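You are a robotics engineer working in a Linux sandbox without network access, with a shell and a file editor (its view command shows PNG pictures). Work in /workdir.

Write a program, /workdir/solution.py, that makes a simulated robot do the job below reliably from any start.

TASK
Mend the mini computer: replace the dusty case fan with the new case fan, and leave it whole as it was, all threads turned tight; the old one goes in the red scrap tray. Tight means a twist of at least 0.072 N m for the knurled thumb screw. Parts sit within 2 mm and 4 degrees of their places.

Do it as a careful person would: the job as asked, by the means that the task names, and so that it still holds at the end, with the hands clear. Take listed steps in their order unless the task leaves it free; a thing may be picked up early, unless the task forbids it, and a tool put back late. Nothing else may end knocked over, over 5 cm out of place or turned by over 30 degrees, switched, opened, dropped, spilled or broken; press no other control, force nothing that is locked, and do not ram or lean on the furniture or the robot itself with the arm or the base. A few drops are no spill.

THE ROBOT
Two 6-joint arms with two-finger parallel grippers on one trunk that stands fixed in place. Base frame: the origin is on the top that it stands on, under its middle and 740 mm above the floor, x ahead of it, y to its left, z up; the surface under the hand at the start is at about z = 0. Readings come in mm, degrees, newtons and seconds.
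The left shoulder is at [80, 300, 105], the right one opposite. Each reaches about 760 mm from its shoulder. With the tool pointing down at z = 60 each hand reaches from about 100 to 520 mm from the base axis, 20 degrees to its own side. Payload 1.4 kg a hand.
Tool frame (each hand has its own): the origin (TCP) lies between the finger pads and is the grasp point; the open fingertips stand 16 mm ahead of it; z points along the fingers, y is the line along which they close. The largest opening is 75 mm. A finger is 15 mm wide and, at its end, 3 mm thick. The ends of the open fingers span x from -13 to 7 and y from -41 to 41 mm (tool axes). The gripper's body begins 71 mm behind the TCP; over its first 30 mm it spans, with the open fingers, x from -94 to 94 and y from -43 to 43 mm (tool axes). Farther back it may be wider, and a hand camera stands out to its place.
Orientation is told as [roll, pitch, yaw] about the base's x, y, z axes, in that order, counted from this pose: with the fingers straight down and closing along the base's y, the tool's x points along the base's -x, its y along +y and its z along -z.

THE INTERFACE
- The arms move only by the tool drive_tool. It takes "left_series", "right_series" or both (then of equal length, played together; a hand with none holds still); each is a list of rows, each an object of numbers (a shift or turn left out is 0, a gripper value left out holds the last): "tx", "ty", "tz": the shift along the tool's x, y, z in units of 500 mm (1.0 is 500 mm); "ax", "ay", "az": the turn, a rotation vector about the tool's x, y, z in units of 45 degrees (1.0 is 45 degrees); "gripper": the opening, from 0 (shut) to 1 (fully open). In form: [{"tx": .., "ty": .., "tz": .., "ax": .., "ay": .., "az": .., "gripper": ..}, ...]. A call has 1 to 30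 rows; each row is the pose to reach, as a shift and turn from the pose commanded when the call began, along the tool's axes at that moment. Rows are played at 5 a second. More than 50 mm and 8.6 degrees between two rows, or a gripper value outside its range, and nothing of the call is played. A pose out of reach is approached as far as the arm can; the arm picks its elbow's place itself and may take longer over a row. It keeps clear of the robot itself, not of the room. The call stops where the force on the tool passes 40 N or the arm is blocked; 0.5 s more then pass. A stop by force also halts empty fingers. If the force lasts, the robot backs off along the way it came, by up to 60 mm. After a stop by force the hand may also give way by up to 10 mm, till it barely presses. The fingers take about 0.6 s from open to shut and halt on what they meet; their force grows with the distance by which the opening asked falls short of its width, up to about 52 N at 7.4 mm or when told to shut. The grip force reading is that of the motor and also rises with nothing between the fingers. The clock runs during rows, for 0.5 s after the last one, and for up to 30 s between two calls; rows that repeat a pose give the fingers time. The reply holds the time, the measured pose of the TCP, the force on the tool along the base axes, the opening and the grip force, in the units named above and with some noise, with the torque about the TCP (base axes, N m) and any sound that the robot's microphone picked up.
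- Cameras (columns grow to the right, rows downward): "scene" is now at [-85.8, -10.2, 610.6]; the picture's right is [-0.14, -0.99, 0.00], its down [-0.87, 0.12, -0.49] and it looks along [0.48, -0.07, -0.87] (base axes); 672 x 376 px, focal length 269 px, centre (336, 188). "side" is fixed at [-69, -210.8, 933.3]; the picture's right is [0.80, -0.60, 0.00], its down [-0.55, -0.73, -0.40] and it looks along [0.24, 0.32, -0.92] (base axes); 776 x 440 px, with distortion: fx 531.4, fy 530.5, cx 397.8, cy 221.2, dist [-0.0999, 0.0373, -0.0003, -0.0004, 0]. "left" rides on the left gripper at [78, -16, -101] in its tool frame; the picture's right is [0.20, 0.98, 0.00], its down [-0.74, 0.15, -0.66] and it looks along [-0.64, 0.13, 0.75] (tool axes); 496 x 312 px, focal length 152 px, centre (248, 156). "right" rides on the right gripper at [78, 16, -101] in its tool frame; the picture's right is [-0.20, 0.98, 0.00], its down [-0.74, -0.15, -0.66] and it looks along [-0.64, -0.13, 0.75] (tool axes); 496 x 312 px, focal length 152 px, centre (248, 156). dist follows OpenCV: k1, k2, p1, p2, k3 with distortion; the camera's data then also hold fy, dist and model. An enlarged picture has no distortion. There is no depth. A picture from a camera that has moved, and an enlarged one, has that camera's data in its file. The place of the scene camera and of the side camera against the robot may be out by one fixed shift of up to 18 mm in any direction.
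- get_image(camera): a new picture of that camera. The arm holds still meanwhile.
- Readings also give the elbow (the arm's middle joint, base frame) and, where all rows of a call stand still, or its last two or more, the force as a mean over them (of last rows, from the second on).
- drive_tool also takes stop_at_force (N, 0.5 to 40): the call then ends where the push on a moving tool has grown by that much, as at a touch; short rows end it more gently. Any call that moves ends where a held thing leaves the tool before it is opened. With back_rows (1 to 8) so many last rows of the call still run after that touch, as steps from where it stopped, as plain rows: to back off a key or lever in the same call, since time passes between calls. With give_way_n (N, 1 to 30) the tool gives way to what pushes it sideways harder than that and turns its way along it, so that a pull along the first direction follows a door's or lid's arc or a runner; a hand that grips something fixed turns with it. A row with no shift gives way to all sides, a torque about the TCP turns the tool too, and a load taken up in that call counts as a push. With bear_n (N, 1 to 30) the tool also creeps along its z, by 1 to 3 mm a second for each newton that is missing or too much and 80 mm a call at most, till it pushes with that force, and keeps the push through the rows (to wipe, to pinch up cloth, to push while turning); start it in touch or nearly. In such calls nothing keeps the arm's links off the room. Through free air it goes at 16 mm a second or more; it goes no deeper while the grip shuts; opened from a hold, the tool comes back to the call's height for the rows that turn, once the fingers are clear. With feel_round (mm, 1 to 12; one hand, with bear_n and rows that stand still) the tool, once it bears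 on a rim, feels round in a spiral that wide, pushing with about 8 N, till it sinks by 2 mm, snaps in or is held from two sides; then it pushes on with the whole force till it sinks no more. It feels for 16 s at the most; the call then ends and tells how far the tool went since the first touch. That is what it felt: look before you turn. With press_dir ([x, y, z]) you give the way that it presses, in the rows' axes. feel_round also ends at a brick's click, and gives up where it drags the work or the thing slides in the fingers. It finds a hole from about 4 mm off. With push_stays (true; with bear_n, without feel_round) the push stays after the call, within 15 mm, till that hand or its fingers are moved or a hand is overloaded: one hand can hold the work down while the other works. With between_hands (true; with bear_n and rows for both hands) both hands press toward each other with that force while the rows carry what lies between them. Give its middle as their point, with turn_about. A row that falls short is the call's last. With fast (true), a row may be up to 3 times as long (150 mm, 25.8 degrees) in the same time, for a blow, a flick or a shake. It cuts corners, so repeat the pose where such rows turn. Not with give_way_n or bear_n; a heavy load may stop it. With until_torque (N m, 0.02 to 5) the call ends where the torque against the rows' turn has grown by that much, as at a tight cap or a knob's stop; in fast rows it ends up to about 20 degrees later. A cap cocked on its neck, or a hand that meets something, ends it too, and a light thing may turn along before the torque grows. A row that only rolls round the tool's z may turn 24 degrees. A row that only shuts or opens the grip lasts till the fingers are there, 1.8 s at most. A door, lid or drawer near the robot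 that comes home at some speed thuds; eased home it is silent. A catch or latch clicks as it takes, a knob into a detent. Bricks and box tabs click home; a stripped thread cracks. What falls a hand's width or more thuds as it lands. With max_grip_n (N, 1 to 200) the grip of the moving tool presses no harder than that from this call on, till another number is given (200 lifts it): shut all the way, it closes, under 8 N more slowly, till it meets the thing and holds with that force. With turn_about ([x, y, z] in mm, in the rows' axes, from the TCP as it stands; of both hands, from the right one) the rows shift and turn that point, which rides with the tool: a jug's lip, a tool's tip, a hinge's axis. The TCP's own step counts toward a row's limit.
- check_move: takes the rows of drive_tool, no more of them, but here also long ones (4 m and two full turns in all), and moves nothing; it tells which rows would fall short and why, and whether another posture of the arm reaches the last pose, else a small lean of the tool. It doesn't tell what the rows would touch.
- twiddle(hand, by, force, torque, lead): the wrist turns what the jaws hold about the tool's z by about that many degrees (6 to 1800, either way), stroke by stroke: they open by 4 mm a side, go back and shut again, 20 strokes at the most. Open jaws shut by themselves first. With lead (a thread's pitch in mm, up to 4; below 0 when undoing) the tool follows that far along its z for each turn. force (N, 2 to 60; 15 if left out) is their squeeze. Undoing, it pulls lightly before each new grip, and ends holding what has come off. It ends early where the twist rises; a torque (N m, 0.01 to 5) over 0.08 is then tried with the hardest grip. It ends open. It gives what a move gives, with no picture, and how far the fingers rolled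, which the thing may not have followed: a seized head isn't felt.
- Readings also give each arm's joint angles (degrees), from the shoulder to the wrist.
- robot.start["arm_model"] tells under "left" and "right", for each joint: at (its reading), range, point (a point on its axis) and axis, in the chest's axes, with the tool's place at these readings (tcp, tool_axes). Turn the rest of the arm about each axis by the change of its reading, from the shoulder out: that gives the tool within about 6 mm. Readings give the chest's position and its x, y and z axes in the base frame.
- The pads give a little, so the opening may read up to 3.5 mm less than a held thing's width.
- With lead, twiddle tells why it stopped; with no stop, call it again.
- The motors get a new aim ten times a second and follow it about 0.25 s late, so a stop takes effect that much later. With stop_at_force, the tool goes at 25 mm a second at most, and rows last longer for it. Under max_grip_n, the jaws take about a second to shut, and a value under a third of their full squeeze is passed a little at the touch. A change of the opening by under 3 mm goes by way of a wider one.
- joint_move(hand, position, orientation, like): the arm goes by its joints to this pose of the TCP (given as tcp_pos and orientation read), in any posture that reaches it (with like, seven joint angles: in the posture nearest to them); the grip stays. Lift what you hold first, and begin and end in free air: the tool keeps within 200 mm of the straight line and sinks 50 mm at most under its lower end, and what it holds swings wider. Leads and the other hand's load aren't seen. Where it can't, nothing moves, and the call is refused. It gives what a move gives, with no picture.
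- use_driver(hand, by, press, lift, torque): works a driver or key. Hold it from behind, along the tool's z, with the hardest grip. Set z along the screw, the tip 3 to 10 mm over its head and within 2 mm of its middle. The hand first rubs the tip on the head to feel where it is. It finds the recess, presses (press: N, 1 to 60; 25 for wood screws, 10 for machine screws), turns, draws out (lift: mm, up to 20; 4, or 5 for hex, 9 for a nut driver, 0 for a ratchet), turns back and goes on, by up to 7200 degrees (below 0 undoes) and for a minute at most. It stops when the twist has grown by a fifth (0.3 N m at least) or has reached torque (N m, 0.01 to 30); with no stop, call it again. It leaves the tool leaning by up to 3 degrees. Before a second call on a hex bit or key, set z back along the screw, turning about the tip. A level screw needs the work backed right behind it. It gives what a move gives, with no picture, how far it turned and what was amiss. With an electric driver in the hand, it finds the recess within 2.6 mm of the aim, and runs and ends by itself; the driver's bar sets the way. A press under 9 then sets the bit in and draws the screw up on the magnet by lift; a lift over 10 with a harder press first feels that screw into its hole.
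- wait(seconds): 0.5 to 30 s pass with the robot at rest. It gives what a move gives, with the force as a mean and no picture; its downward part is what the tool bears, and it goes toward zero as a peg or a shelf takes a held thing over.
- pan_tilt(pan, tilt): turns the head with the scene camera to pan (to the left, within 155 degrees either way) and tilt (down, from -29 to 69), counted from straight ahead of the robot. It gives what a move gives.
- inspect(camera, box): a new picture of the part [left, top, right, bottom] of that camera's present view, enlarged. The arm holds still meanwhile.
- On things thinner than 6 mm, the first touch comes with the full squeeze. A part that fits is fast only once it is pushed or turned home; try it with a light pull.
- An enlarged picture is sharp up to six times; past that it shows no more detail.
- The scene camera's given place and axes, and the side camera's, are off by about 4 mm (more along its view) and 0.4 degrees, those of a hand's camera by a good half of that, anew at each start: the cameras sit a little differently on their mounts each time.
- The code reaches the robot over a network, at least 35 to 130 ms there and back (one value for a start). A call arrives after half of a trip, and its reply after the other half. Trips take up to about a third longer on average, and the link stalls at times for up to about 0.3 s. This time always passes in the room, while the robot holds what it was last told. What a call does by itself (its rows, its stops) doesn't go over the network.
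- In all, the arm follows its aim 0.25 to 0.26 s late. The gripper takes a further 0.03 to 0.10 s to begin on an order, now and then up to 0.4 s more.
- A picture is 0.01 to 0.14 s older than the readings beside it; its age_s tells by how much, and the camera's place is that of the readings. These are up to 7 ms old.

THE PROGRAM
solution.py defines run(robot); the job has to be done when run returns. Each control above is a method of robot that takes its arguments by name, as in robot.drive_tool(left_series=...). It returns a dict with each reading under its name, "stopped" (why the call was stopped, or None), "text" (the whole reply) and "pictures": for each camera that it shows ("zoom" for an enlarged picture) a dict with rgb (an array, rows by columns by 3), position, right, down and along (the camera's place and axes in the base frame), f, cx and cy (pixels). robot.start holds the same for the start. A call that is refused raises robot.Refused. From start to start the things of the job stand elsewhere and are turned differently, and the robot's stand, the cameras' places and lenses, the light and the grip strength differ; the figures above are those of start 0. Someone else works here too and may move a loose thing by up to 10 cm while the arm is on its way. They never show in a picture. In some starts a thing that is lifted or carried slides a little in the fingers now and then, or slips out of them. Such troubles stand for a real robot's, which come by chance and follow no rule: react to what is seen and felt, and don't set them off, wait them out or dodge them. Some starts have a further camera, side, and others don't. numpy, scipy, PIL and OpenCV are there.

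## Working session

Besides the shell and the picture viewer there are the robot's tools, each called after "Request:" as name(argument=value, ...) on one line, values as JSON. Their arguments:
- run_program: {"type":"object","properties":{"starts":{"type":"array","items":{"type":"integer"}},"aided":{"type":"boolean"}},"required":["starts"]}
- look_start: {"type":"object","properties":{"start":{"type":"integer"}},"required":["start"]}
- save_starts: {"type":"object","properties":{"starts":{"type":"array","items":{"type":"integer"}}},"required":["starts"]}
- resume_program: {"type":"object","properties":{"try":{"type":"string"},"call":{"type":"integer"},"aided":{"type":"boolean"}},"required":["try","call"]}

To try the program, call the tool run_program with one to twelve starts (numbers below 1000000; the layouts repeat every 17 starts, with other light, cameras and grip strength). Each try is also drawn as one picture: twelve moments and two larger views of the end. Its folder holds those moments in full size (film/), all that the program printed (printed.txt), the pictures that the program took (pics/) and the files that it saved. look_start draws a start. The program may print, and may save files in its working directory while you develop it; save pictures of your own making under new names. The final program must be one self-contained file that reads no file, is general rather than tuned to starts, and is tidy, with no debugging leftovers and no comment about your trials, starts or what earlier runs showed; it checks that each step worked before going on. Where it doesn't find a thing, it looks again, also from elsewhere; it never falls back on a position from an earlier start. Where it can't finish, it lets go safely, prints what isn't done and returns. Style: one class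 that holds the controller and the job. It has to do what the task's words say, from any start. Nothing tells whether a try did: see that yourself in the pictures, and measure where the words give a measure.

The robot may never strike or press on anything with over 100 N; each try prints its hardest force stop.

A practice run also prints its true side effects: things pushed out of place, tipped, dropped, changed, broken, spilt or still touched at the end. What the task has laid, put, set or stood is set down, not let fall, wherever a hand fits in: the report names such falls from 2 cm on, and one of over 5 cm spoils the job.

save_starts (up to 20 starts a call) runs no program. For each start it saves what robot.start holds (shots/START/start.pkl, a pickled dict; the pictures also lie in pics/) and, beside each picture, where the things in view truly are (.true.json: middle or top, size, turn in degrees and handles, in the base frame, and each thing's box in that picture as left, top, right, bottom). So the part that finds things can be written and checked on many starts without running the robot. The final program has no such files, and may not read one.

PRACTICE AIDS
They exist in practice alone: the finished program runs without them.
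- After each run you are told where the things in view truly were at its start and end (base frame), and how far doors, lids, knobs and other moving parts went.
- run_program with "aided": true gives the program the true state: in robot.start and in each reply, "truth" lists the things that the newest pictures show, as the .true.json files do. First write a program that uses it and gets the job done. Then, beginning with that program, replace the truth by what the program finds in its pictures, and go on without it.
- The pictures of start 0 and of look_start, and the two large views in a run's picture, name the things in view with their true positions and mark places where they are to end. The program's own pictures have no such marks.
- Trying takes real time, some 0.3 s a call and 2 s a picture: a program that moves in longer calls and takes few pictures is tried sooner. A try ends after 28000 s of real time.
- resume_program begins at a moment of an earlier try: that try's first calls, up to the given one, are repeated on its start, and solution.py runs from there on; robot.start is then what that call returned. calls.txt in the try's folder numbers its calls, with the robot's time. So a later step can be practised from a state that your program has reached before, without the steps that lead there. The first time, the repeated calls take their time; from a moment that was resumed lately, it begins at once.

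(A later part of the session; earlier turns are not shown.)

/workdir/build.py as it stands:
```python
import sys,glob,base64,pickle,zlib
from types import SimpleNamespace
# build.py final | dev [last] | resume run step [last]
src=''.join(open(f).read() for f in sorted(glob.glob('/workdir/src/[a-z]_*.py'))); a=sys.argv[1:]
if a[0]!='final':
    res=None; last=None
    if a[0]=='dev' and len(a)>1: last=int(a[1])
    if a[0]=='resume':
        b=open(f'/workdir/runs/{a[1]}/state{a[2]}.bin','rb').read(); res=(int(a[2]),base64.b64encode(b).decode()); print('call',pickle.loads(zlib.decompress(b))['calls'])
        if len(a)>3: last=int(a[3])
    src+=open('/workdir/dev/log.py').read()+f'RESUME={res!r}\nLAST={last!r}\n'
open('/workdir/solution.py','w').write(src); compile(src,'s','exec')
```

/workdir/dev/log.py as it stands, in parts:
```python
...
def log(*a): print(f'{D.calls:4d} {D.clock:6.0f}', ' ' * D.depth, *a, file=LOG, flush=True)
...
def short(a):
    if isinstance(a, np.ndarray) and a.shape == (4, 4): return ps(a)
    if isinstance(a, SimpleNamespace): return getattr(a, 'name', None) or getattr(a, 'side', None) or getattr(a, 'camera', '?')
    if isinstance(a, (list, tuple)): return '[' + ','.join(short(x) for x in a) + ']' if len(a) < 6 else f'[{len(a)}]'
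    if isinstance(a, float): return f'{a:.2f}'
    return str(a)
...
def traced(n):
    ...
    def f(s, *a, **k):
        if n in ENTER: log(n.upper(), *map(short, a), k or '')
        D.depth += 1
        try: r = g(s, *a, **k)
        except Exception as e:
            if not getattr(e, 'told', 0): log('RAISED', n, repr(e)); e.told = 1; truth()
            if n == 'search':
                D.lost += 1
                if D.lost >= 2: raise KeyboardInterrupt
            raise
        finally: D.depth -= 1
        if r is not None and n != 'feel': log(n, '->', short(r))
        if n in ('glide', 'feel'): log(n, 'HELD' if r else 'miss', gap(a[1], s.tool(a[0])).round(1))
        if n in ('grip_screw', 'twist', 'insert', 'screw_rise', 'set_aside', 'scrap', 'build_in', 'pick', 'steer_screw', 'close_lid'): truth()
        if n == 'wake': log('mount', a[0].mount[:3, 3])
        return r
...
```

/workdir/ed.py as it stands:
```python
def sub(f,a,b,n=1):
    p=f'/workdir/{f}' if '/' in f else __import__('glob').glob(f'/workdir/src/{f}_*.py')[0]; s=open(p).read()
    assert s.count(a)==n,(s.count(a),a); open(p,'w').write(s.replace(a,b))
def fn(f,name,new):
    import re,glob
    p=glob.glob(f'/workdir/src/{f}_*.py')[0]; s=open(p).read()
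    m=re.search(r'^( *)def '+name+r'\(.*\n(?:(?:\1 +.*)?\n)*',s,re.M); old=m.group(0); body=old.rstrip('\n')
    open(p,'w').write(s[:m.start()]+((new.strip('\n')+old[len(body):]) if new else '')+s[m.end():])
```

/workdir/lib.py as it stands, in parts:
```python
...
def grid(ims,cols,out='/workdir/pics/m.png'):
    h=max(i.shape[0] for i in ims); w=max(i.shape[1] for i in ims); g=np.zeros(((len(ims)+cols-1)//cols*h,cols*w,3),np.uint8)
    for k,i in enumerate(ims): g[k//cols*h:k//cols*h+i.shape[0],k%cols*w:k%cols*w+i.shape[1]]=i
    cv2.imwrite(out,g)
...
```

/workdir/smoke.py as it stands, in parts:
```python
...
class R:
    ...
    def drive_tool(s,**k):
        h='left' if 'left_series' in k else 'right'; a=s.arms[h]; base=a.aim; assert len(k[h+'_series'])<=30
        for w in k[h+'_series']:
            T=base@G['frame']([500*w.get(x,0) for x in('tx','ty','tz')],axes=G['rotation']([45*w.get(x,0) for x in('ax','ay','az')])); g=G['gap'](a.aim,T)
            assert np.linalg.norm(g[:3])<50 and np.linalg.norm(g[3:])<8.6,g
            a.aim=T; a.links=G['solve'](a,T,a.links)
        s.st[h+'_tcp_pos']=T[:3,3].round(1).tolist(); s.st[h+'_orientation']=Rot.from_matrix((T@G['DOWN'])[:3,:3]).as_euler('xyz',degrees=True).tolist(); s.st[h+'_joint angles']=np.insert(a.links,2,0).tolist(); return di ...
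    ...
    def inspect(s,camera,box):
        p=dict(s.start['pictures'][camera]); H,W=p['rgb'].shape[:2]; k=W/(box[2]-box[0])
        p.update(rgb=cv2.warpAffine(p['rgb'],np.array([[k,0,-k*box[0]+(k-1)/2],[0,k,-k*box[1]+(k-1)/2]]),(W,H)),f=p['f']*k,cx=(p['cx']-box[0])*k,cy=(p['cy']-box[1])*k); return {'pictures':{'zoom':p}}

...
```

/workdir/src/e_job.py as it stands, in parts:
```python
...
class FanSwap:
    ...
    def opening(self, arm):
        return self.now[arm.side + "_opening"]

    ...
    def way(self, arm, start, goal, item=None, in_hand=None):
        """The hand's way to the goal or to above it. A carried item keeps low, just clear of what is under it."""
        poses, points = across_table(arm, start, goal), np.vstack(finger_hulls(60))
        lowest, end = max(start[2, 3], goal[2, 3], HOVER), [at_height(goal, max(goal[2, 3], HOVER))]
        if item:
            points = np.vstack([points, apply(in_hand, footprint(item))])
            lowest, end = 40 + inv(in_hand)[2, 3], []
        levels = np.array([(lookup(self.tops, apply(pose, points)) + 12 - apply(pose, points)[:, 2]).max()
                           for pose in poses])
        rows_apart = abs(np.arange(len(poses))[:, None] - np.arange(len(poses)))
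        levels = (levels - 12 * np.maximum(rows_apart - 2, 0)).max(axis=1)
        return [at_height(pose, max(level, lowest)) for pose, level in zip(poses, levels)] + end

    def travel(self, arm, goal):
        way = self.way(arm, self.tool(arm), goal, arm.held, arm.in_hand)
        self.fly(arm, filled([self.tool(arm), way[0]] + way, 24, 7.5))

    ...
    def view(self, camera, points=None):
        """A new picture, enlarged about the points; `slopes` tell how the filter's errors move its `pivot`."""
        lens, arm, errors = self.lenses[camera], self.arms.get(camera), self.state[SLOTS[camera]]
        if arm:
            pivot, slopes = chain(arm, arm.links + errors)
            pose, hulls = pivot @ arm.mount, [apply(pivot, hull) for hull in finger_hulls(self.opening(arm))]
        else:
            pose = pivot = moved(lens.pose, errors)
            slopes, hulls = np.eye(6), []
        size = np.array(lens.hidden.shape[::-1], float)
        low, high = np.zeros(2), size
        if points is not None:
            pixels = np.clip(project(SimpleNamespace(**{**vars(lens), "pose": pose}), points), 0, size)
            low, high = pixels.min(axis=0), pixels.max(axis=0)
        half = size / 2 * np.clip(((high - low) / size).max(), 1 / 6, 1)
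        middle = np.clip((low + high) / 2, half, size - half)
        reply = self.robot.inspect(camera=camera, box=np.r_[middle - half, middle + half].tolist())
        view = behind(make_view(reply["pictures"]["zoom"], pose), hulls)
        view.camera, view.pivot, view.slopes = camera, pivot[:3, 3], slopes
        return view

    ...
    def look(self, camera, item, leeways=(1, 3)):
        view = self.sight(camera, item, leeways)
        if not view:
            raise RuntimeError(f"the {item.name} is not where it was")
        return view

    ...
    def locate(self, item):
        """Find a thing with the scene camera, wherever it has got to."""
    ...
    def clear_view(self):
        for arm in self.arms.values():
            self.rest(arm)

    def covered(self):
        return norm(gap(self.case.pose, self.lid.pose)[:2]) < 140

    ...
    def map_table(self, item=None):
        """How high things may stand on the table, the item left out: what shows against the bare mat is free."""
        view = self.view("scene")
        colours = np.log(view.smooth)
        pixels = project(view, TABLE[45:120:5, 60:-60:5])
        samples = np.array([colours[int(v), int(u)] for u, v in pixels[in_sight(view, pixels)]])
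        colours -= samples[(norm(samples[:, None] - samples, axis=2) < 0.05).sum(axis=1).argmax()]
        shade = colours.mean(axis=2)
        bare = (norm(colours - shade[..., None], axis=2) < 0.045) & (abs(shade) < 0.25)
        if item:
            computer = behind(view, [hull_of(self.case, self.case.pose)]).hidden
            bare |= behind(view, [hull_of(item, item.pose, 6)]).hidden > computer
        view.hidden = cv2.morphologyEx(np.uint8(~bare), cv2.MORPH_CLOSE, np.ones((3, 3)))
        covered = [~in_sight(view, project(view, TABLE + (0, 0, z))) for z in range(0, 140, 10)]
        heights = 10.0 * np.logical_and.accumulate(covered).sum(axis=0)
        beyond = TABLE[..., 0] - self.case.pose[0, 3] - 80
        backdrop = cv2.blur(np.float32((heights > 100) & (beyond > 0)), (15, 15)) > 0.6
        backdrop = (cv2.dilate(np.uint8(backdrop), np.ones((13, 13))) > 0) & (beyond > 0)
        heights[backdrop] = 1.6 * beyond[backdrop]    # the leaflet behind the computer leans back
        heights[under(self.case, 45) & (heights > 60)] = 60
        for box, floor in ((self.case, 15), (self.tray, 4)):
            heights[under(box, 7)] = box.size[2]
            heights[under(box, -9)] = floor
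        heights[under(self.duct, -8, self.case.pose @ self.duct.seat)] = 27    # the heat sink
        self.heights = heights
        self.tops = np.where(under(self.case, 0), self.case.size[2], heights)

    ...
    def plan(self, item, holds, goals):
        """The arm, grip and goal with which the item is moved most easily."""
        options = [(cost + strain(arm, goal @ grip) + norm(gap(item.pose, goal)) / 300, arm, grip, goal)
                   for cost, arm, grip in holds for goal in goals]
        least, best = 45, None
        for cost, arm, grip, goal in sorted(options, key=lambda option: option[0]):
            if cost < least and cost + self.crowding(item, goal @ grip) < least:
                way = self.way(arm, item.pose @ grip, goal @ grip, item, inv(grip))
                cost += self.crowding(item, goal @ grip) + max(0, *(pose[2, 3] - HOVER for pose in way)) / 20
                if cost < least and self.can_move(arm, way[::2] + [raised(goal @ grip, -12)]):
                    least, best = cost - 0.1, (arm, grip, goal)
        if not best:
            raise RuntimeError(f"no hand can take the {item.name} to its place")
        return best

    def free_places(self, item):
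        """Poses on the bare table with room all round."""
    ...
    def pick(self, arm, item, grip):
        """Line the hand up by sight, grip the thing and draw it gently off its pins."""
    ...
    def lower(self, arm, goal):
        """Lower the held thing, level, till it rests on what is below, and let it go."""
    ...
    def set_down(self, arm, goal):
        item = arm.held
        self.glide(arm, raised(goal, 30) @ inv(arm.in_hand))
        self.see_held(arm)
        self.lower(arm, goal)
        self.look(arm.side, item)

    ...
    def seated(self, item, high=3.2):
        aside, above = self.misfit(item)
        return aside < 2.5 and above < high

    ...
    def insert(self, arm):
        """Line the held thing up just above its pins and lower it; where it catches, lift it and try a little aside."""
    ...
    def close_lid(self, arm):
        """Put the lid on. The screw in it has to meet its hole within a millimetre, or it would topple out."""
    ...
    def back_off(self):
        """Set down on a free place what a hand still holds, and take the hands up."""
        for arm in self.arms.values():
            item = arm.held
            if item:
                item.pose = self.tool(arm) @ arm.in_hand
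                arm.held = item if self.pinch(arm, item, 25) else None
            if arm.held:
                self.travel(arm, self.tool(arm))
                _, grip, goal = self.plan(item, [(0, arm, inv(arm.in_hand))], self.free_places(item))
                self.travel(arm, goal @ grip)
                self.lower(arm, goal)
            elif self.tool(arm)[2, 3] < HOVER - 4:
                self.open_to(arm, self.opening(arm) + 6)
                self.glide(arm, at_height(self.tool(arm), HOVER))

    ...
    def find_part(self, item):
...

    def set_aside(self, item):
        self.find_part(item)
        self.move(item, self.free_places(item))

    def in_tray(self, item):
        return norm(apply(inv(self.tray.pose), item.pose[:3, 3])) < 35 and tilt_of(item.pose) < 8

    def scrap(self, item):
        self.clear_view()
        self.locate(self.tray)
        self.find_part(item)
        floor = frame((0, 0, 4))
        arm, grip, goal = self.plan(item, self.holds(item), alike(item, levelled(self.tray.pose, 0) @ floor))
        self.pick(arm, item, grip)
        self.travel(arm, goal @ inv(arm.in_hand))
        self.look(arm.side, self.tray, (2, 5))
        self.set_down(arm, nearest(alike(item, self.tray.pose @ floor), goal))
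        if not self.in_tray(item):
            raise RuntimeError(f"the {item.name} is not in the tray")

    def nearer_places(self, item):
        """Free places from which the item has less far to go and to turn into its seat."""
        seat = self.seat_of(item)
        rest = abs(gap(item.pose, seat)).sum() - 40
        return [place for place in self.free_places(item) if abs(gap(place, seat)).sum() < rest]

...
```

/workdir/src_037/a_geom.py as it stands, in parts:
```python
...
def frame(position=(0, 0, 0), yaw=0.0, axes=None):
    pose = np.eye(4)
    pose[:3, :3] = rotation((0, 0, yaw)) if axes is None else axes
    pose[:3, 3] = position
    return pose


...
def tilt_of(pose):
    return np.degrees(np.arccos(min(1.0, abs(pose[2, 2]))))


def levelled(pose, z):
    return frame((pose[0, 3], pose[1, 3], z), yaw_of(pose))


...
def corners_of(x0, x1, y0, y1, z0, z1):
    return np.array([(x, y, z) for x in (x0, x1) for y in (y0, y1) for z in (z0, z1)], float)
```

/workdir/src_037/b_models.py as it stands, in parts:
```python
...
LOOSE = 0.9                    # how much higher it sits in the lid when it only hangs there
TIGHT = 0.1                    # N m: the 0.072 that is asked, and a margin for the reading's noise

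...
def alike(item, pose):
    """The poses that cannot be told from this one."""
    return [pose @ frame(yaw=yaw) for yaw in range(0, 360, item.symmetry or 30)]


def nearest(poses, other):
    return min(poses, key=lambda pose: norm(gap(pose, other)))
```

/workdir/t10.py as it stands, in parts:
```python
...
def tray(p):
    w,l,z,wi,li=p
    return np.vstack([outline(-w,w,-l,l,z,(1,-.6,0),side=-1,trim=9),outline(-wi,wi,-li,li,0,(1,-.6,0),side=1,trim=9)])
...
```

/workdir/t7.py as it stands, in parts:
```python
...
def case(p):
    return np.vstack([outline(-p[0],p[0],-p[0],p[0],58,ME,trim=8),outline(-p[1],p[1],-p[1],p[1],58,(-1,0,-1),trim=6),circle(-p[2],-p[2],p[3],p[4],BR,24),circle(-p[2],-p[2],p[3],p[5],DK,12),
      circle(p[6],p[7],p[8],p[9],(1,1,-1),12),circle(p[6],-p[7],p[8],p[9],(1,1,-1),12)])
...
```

View /workdir/pics/m.png

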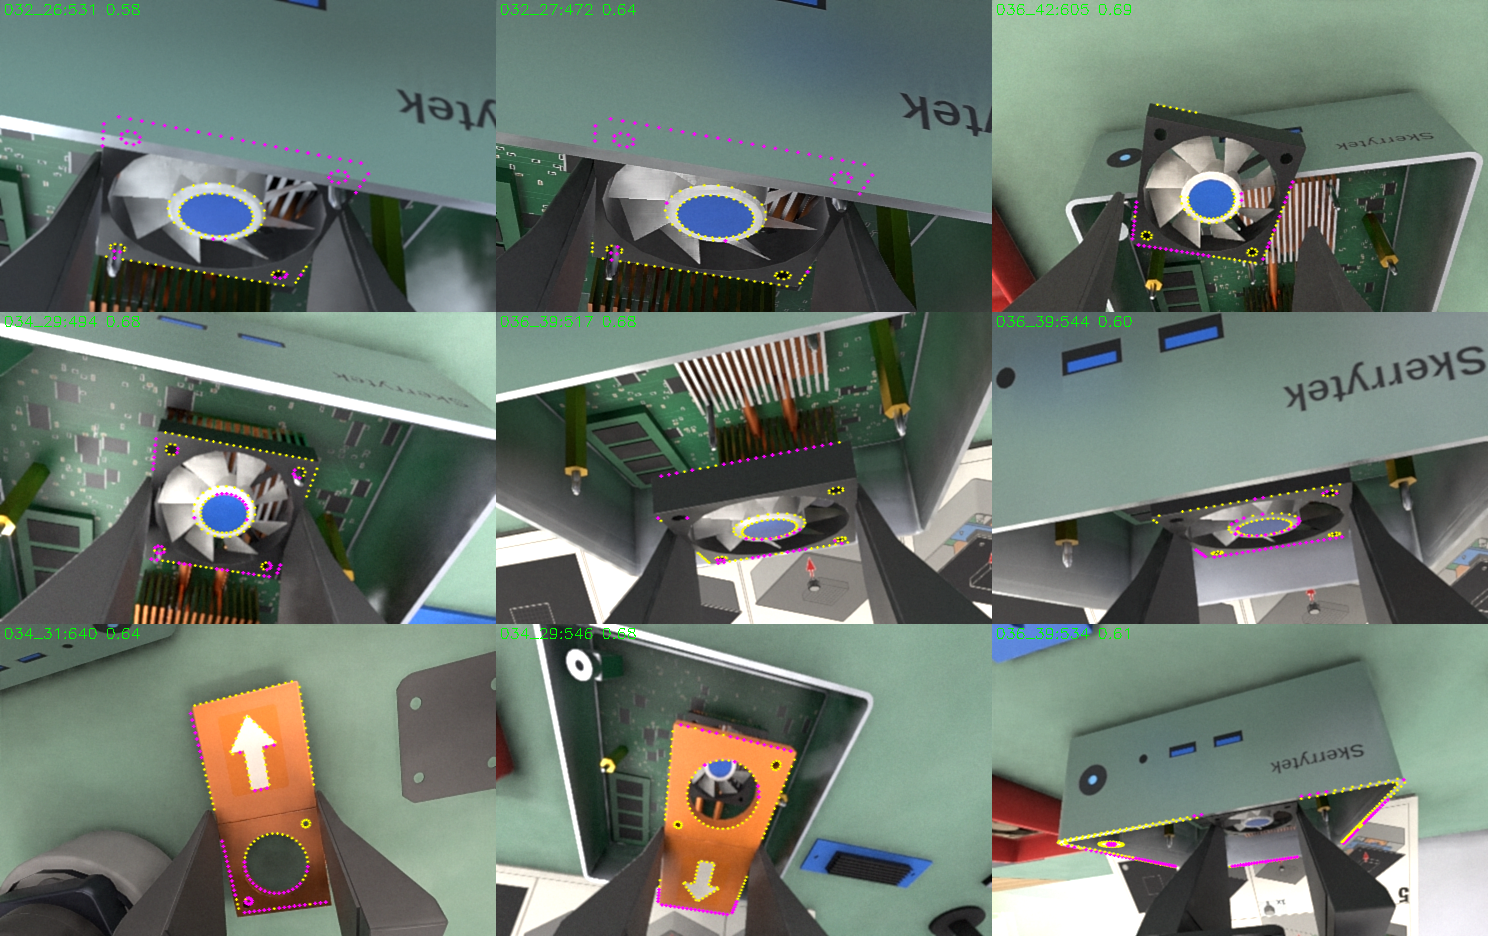

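```bash
cd /workdir && n=$(grep -m1 "STEP 6" runs/036_start39/log.txt | awk '{print $1}'); V=1 W=170 ./L 036_start39/ $n $((n+62)) | grep -v "learn\|check" ; echo; W=150 ./L 034_start29/ 535 556 | grep -v learn
```

```text
 388 722 fit 388 right dusty fan r6 share 0.94 hits 176/188 (252.2,-266.0,2.5 y1.0 t0.2) d [0.7 -0.5 -2.3 0. -0.3 -0.1] 0.6s
 388 722 TRUTH new[129,14,5]y44; lid[279,-460,11]y-91; screw[219,-520,13]y77t21; dusty[239,-269,9]y-90; tray[240,-270,15]y-90; compu[265,-70,29]y-90
 388 722 STEP 6 fit the new fan
 389 723 . r 2 [239.6,-269.6,79.1] F [-1.0,-1.1,-1.9] Tz 0.0 o 65.4 
 390 725 . r 7 [239.9,-268.5,108.9] F [-0.8,-1.9,-3.0] Tz 0.04 o 65.4 
 390 725 glide miss [0.3 1.2 -0. 0. -0.1 0.2]
 390 725 BUILD_IN new fan 
 390 725 SURVEY 
 391 732 . r 30 [85.0,-581.7,183.4] F [-0.2,4.9,-3.2] Tz -0.04 o 65.4 
 392 734 . r 9 [40.6,-614.9,183.3] F [1.8,7.0,-4.3] Tz -0.05 o 65.4 
 393 734 fit 393 scene lid r9 share 0.97 hits 439/648 (296.2,-457.2,-1.8 y-0.1 t0.2) d [-0.1 0.1 0. 0. -0. -0.] 0.7s
 394 734 fit 394 scene computer r9 share 0.95 hits 398/420 (274.7,-66.6,-0.2 y0.6 t0.3) d [-0. -0. -0. -0.2 0.2 -0.] 0.5s
 395 734 fit 395 scene scrap tray r9 share 0.99 hits 116/236 (252.1,-265.7,2.7 y0.7 t0.1) d [0.5 0.1 1.8 0. -0.6 -0.2] 0.3s
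 396 734 fit 396 scene new fan r9 share 0.98 hits 176/272 (139.7,15.9,-3.0 y44.7 t1.0) d [1. 4.1 -0.3 0.1 -0.2 0.7] 0.7s
 397 734 misfit -> [159.41,23.70]
 434 734 plan -> [left,(0.0,0.0,19.5 y-90.0 t0.0),(252.6,-54.7,19.9 y90.6 t0.3)]
 434 734 PICK left new fan (0.0,0.0,19.5 y-90.0 t0.0) 
 435 742 . l 2 [51.1,627.2,188.8] F [1.4,-5.2,-2.3] Tz 0.05 o 61.2 
 436 748 . l 30 [279.8,258.1,188.8] F [4.4,0.2,2.6] Tz -0.07 o 61.2 
 437 754 . l 25 [133.3,20.1,108.8] F [-0.8,0.0,1.4] Tz -0.1 o 61.2 
 438 754 fit 438 left new fan r12 share 0.82 hits 148/272 (139.0,15.7,0.0 y44.7 t1.0) d [-0.7 -0.2 3. -0.1 0.7 -0.] 0.7s
 439 757 . l 10 [131.9,17.3,36.1] F [-0.6,0.1,1.7] Tz 0.03 o 61.2 
 439 757 glide miss [0.6 0.3 -1.1 0.2 -0.1 0.3]
 440 757 fit 440 left new fan r6 share 0.85 hits 154/272 (137.3,15.1,0.3 y44.6 t0.5) d [-1.7 -0.6 0.3 -0.5 -0.3 -0.] 0.7s
 441 760 . l 5 [130.3,17.3,36.6] F [2.6,-3.5,-1.2] Tz -0.03 o 61.2 
 441 760 glide miss [1.5 1. -1.4 0.4 0.1 0.3]
 442 760 fit 442 left new fan r6 share 0.83 hits 150/272 (136.7,14.9,0.4 y44.5 t0.3) d [-0.6 -0.2 0.1 -0.4 0.1 -0.1] 0.6s
 443 762 . l 5 [129.4,16.9,37.9] F [2.7,-5.9,0.5] Tz 0.04 o 61.2 
 443 762 glide miss [1.1 0.4 -0.2 -0.1 0.2 0.4]
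 444 762 fit 444 left new fan r6 share 0.83 hits 150/272 (136.5,14.7,0.4 y44.5 t0.3) d [-0.1 -0.2 -0. -0.2 -0.1 0.] 0.7s
 445 764 . l 4 {'stop_at_force': 22} [129.2,16.8,32.0] F [-0.1,0.8,3.9] Tz 0.04 o 61.2 
 446 765 . l 4 {'stop_at_force': 22} [129.1,19.8,28.5] F [-1.0,0.8,10.5] Tz 0.0 o 60.8 
 446 765 feel HELD [0.7 3.2 5.1 0.7 -0.3 0.1]
 446 765 RAISED pick RuntimeError('the fingers did not get the new fan')
 446 765 TRUTH new[129,14,5]y44; duct[162,100,5]y-91; lid[279,-460,11]y-91; screw[219,-520,13]y77t21; compu[265,-70,29]y-90; tray[240,-270,15]y-90
 447 766 . l 2 [129.1,20.9,26.8] F [-0.3,1.3,5.4] Tz 0.04 o 66.9 
 448 769 . l 11 [128.7,23.3,109.8] F [0.6,0.7,-3.4] Tz -0.07 o 66.9 
 448 769 glide miss [-0.2 1.5 -0.4 -0. -0.1 -0.2]
 448 769 BUILD_IN new fan 
 448 769 SURVEY 
 449 776 . l 30 [255.8,404.8,185.3] F [2.8,0.5,1.2] Tz 0.08 o 66.9 
 450 781 . l 23 [56.4,621.6,186.6] F [1.2,-5.9,-4.7] Tz 0.08 o 66.9 

 535 878 fit 535 left air duct r6 share 0.97 hits 193/199 (119.7,104.8,1.9 y-90.0 t0.3) d [-0.6 -0.1 0.2 -0.1 -0.1 -0.] 0.3s
 538 882 feel miss [0.2 0.1 0.7 0.2 -0.1 -0.]
 541 887 feel miss [-0.2 -0.6 -0.4 0.1 0.1 0.1]
 542 887 fit 542 left air duct r6 share 0.96 hits 168/199 (119.2,104.5,13.0 y-89.9 t0.3) d [-0.3 0.3 -0.1 0. -0.1 0.1] 0.3s
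 542 887 TRUTH new[243,42,25]y180; duct[122,107,16]y179; lid[288,-345,11]y-91; screw[228,-402,13]y89; compu[265,30,29]y-90; tray[240,-170,15]y-90
 544 895 INSERT left 
 545 895 fit 545 left air duct r6 share 0.77 hits 135/199 (272.3,43.3,70.8 y0.9 t0.3) d [-0.2 -0.1 0.2 0.2 0. -0.] 0.4s
 546 895 fit 546 left air duct r18 share 0.68 hits 118/199 (272.2,43.3,70.8 y0.8 t1.2) d [-0.3 0. 0.3 1.1 0.1 -0.1] 0.6s
 547 895 fit 547 left air duct r48 share 0.67 hits 113/199 (272.1,43.4,70.9 y0.9 t1.7) d [-0.4 0.1 0.4 1.6 0.1 -0.1] 0.7s
 548 895 fit 548 left computer r6 share 0.93 hits 269/420 (264.4,30.9,-0.3 y1.2 t0.4) d [-0.5 0.1 -0.4 -0.4 0.1 0.2] 0.3s
 549 899 glide miss [0.2 -0.6 0.5 -0. -0.1 -0.2]
 550 899 fit 550 left air duct r6 share 0.95 hits 165/199 (272.6,42.7,46.1 y1.1 t0.4) d [-0. -0. -0. 0. -0. -0.] 0.4s
 551 899 fit 551 left computer r6 share 0.83 hits 253/420 (264.1,31.0,-0.2 y1.2 t0.7) d [-0.3 0. 0. -0.6 0.3 -0.] 0.3s
 552 902 glide miss [0.3 -1.2 -0.3 0.1 -0.2 -0.]
 553 902 fit 553 left air duct r6 share 0.95 hits 166/199 (272.6,42.4,40.4 y1.2 t0.5) d [0. 0. 0. -0. 0. 0.] 0.3s
 554 902 fit 554 left computer r6 share 0.82 hits 248/420 (264.4,30.6,-0.1 y1.2 t0.6) d [0.3 -0.4 0.1 -0.6 0.1 0.] 0.3s
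 555 904 glide miss [-0.6 0. -0. -0.1 0.2 0.1]
 556 904 fit 556 left air duct r6 share 0.95 hits 166/199 (271.6,43.2,40.7 y1.3 t0.7) d [-0. -0. -0. 0. 0. -0.] 0.3s
```

```bash
cd /workdir && cat > solution.py <<'E'
import numpy as np, cv2
def run(robot):
    def shot(tag):
        for cam in ('scene','side','left'):
            try:
                p=robot.get_image(camera=cam)['pictures'][cam]
                d=np.array([170,10,45])-p['position']; z=d@p['along']; u=p['cx']+p['f']*(d@p['right'])/z; v=p['cy']+p['f']*(d@p['down'])/z; h=p['f']*90/z
                q=robot.inspect(camera=cam,box=[u-1.6*h,v-h,u+1.6*h,v+h])['pictures']['zoom'] if cam!='left' else p
                cv2.imwrite(f'x_{tag}_{cam}.png',q['rgb'][...,::-1])
            except Exception as e: print(cam,e)
    shot('a')
    for k in range(4):
        r=robot.drive_tool(left_series=[{'tz':2/500}]*3); print(r['left_tcp_pos'],r['left_orientation'],r['left_force'],r['left_wrist_torque'],r['left_opening'])
    shot('b')
E
```

```text
(no output)
```

Request:
resume_program(try="036_start39", call=446, aided=true)

```text
start 39: the program ran to its end; ended at 771 s after 14 calls; force stops 0; side effects: pc case is still touched; picture: runs/040_start39/film.png
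truly, at the start (base frame, mm): new case fan middle [129.0, 14.0, 5.0], turned 44.0 degrees; mini computer lid middle [265.0, -70.0, 63.0], turned -90.0 degrees; knurled thumb screw middle [206.0, -129.0, 63.0], turned -90.0 degrees; scrap top [240.0, -270.0, 4.0], turned -90.0 degrees; green cross screwdriver middle [381.0, 285.0, 70.0], turned -90.0 degrees; screwdriver foot middle [380.0, 285.0, 20.0], turned -90.0 degrees; red scrap tray middle [240.0, -270.0, 15.0], turned -90.0 degrees; netbook blower middle [288.0, 280.0, 4.0], turned -90.0 degrees; flat netbook battery middle [290.0, 392.0, 17.0], turned 0.0 degrees; screw rail middle [200.0, 265.0, 9.0], turned -90.0 degrees; leaflet middle [469.0, -98.0, 133.0], turned -88.0 degrees; mini computer middle [265.0, -70.0, 29.0], turned -90.0 degrees; leaflet middle [539.0, 600.0, 133.0], turned -90.0 degrees; blue netbook middle [285.0, 600.0, 13.0], turned -90.0 degrees; nickel contact plate middle [167.0, -690.0, 15.0], turned -90.0 degrees
truly, at the end (base frame, mm): new case fan middle [129.0, 14.0, 5.0], turned 44.0 degrees; orange air duct middle [162.0, 100.0, 5.0], turned -91.0 degrees; blue drive bridge middle [92.0, -108.0, 7.0], turned 179.0 degrees; mini computer lid middle [279.0, -460.0, 11.0], turned -91.0 degrees; knurled thumb screw middle [219.0, -520.0, 13.0], turned 77.0 degrees; dusty case fan middle [239.0, -269.0, 9.0], turned -90.0 degrees; scrap top [240.0, -270.0, 4.0], turned -90.0 degrees; mini computer middle [265.0, -70.0, 29.0], turned -90.0 degrees; nickel contact plate middle [167.0, -690.0, 15.0], turned -90.0 degrees; nickel contact plate middle [167.0, -730.0, 15.0], turned -90.0 degrees; screw rail middle [200.0, 265.0, 9.0], turned -90.0 degrees; nickel contact plate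 middle [167.0, -770.0, 15.0], turned -90.0 degrees; slotted parts block middle [182.0, -750.0, 7.0], turned -90.0 degrees; green guard board middle [222.0, -750.0, 15.0], turned -90.0 degrees; netbook blower middle [288.0, 280.0, 4.0], turned -90.0 degrees; red scrap tray middle [240.0, -270.0, 15.0], turned -90.0 degrees
[129.4, 20.5, 27.6] [-1.1, 1.9, -45.2] [-2.1, 0.6, 14.4] [-0.14, -0.78, -0.03] 60.8
[129.3, 21.9, 26.4] [-0.8, 2.0, -45.3] [-3.5, 0.4, 15.9] [-0.27, -1.06, -0.04] 60.8
[129.1, 22.5, 26.1] [-0.7, 2.1, -45.3] [-2.6, 2.2, 18.1] [-0.31, -1.24, -0.04] 60.8
[129.0, 23.3, 25.3] [-0.5, 2.1, -45.3] [-2.7, -0.6, 21.1] [-0.32, -1.48, -0.07] 60.8
```

```bash
cd /workdir; python - <<'E'
from lib import *
grid([cv2.imread(f) for f in sorted(glob.glob('runs/040_start39/x_b*.png'))],2)
E
```

```text
(no output)
```

View /workdir/pics/m.png

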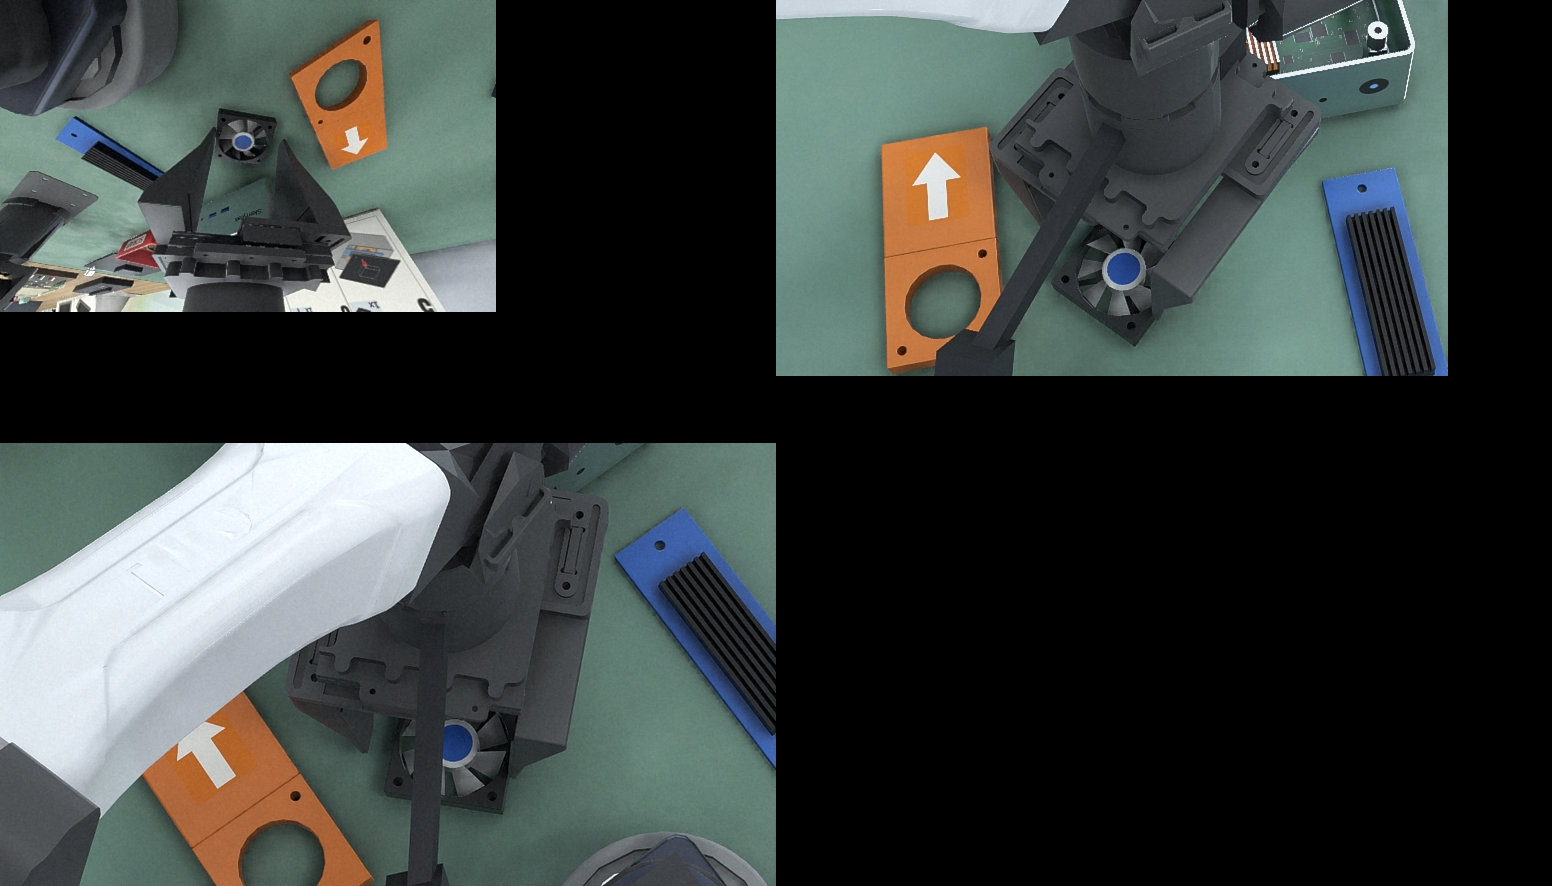

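```bash
cd /workdir && python - <<'E'
from ed import *
fn('b','finger_hulls','''
def finger_hulls(opening, stretch=1.4):
    """Convex bodies that cover the gripper and its fingers, in the tool frame; unstretched, as its camera sees them."""
    sections = [(15, -6, 3.5), (-12, -27, 8), (-70, -67, 33)]
    hulls = [corners_of(-94, 30, -70, 70, -100, -71)]
    for side in (1, -1):
        rings = [[(x, side * (opening / 2 + y), z) for x in (back * stretch, 6) for y in (0, thick)]
                 for z, back, thick in sections]
        hulls += [np.array(a + b) for a, b in zip(rings, rings[1:])]
    return hulls
''')
sub('e','finger_hulls(self.opening(arm))]','finger_hulls(self.opening(arm), 1)]')
sub('e','''        if not best:
            raise RuntimeError(f"no hand can take the {item.name} to its place")
        return best
''','''        return best
''')
sub('e','"""The arm, grip and goal with which the item is moved most easily."""','"""The arm, grip and goal with which the item is moved most easily, or None."""')
sub('e','''                    least, best = cost - 0.1, (arm, grip, goal)
''','''                    least, best = cost - 0.1, SimpleNamespace(arm=arm, grip=grip, goal=goal)
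''')
sub('e','''                _, grip, goal = self.plan(item, [(0, arm, inv(arm.in_hand))], self.free_places(item))
                self.travel(arm, goal @ grip)
                self.lower(arm, goal)
''','''                plan = self.plan(item, [(0, arm, inv(arm.in_hand))], self.free_places(item))
                if not plan:
                    raise RuntimeError(f"there is no free place for the {item.name}")
                self.travel(arm, plan.goal @ plan.grip)
                self.lower(arm, plan.goal)
''')
fn('e','move','''
    def fetch(self, item, plan):
        """Pick the item up and carry it to above its goal; gives the arm and the goal."""
        if not plan:
            raise RuntimeError(f"no hand can take the {item.name} to its place")
        self.pick(plan.arm, item, plan.grip)
        self.travel(plan.arm, plan.goal @ inv(plan.arm.in_hand))
        return plan.arm, plan.goal
''')
fn('e','set_aside','''
    def set_aside(self, item):
        self.find_part(item)
        self.set_down(*self.fetch(item, self.plan(item, self.holds(item), self.free_places(item))))
''')
fn('e','scrap','''
    def scrap(self, item):
        self.clear_view()
        self.locate(self.tray)
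        self.find_part(item)
        arm, goal = self.fetch(item, self.plan(item, self.holds(item), alike(item, levelled(self.tray.pose, FLOOR))))
        self.look(arm.side, self.tray, (2, 5))
        self.set_down(arm, nearest(alike(item, self.tray.pose @ frame((0, 0, FLOOR))), goal))
        if not self.in_tray(item):
            raise RuntimeError(f"the {item.name} is not in the tray")
''')
sub('e','(self.tray, 4)):','(self.tray, FLOOR)):')
sub('b','''TIGHT = 0.1 ''','''FLOOR = 4.0                    # the height of the tray's floor
TIGHT = 0.1 ''')
fn('e','build_in','''
    def fit_part(self, item, plan):
        arm = plan.arm
        if item is self.lid:    # once held, it will hide the case from the hand's camera
            self.travel(arm, plan.goal @ plan.grip)
            self.look(arm.side, self.case, (2, 5))
            self.fetch(item, plan)
            self.close_lid(arm)
        else:
            self.fetch(item, plan)
            self.insert(arm)
            self.look(arm.side, self.case)
        self.look(arm.side, item)

    def build_in(self, item):
        """Put the item in its seat; from an awkward spot it goes to a free place first, to be taken upright there."""
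        for _ in range(4):
            self.find_part(item)
            if not self.seated(item):
                holds = list(self.holds(item))
                plan = self.plan(item, holds, alike(item, self.case.pose @ item.seat))
                if plan and tilt_of(plan.grip) < 1 and not self.covered():
                    self.fit_part(item, plan)
                else:
                    plan = self.plan(item, holds, self.nearer_places(item))
                    self.set_down(*self.fetch(item, plan or self.plan(item, holds, self.free_places(item))))
            if self.seated(item):
                self.top = self.lid if item is self.lid else self.case
                return
        raise RuntimeError(f"the {item.name} does not sit in its place")
''')
sub('dev/log.py',"or getattr(a, 'camera', '?')","or getattr(a, 'camera', None) or short(list(vars(a).values()))")
E
sed -i 's/^Dev=G/G["tilt_of"](G["DOWN"]); Dev=G/' smoke.py; python build.py dev && timeout 300 python smoke.py 3 | tail -3
```

```text
The thumb screw bears 0.00 N m.
Done.
```

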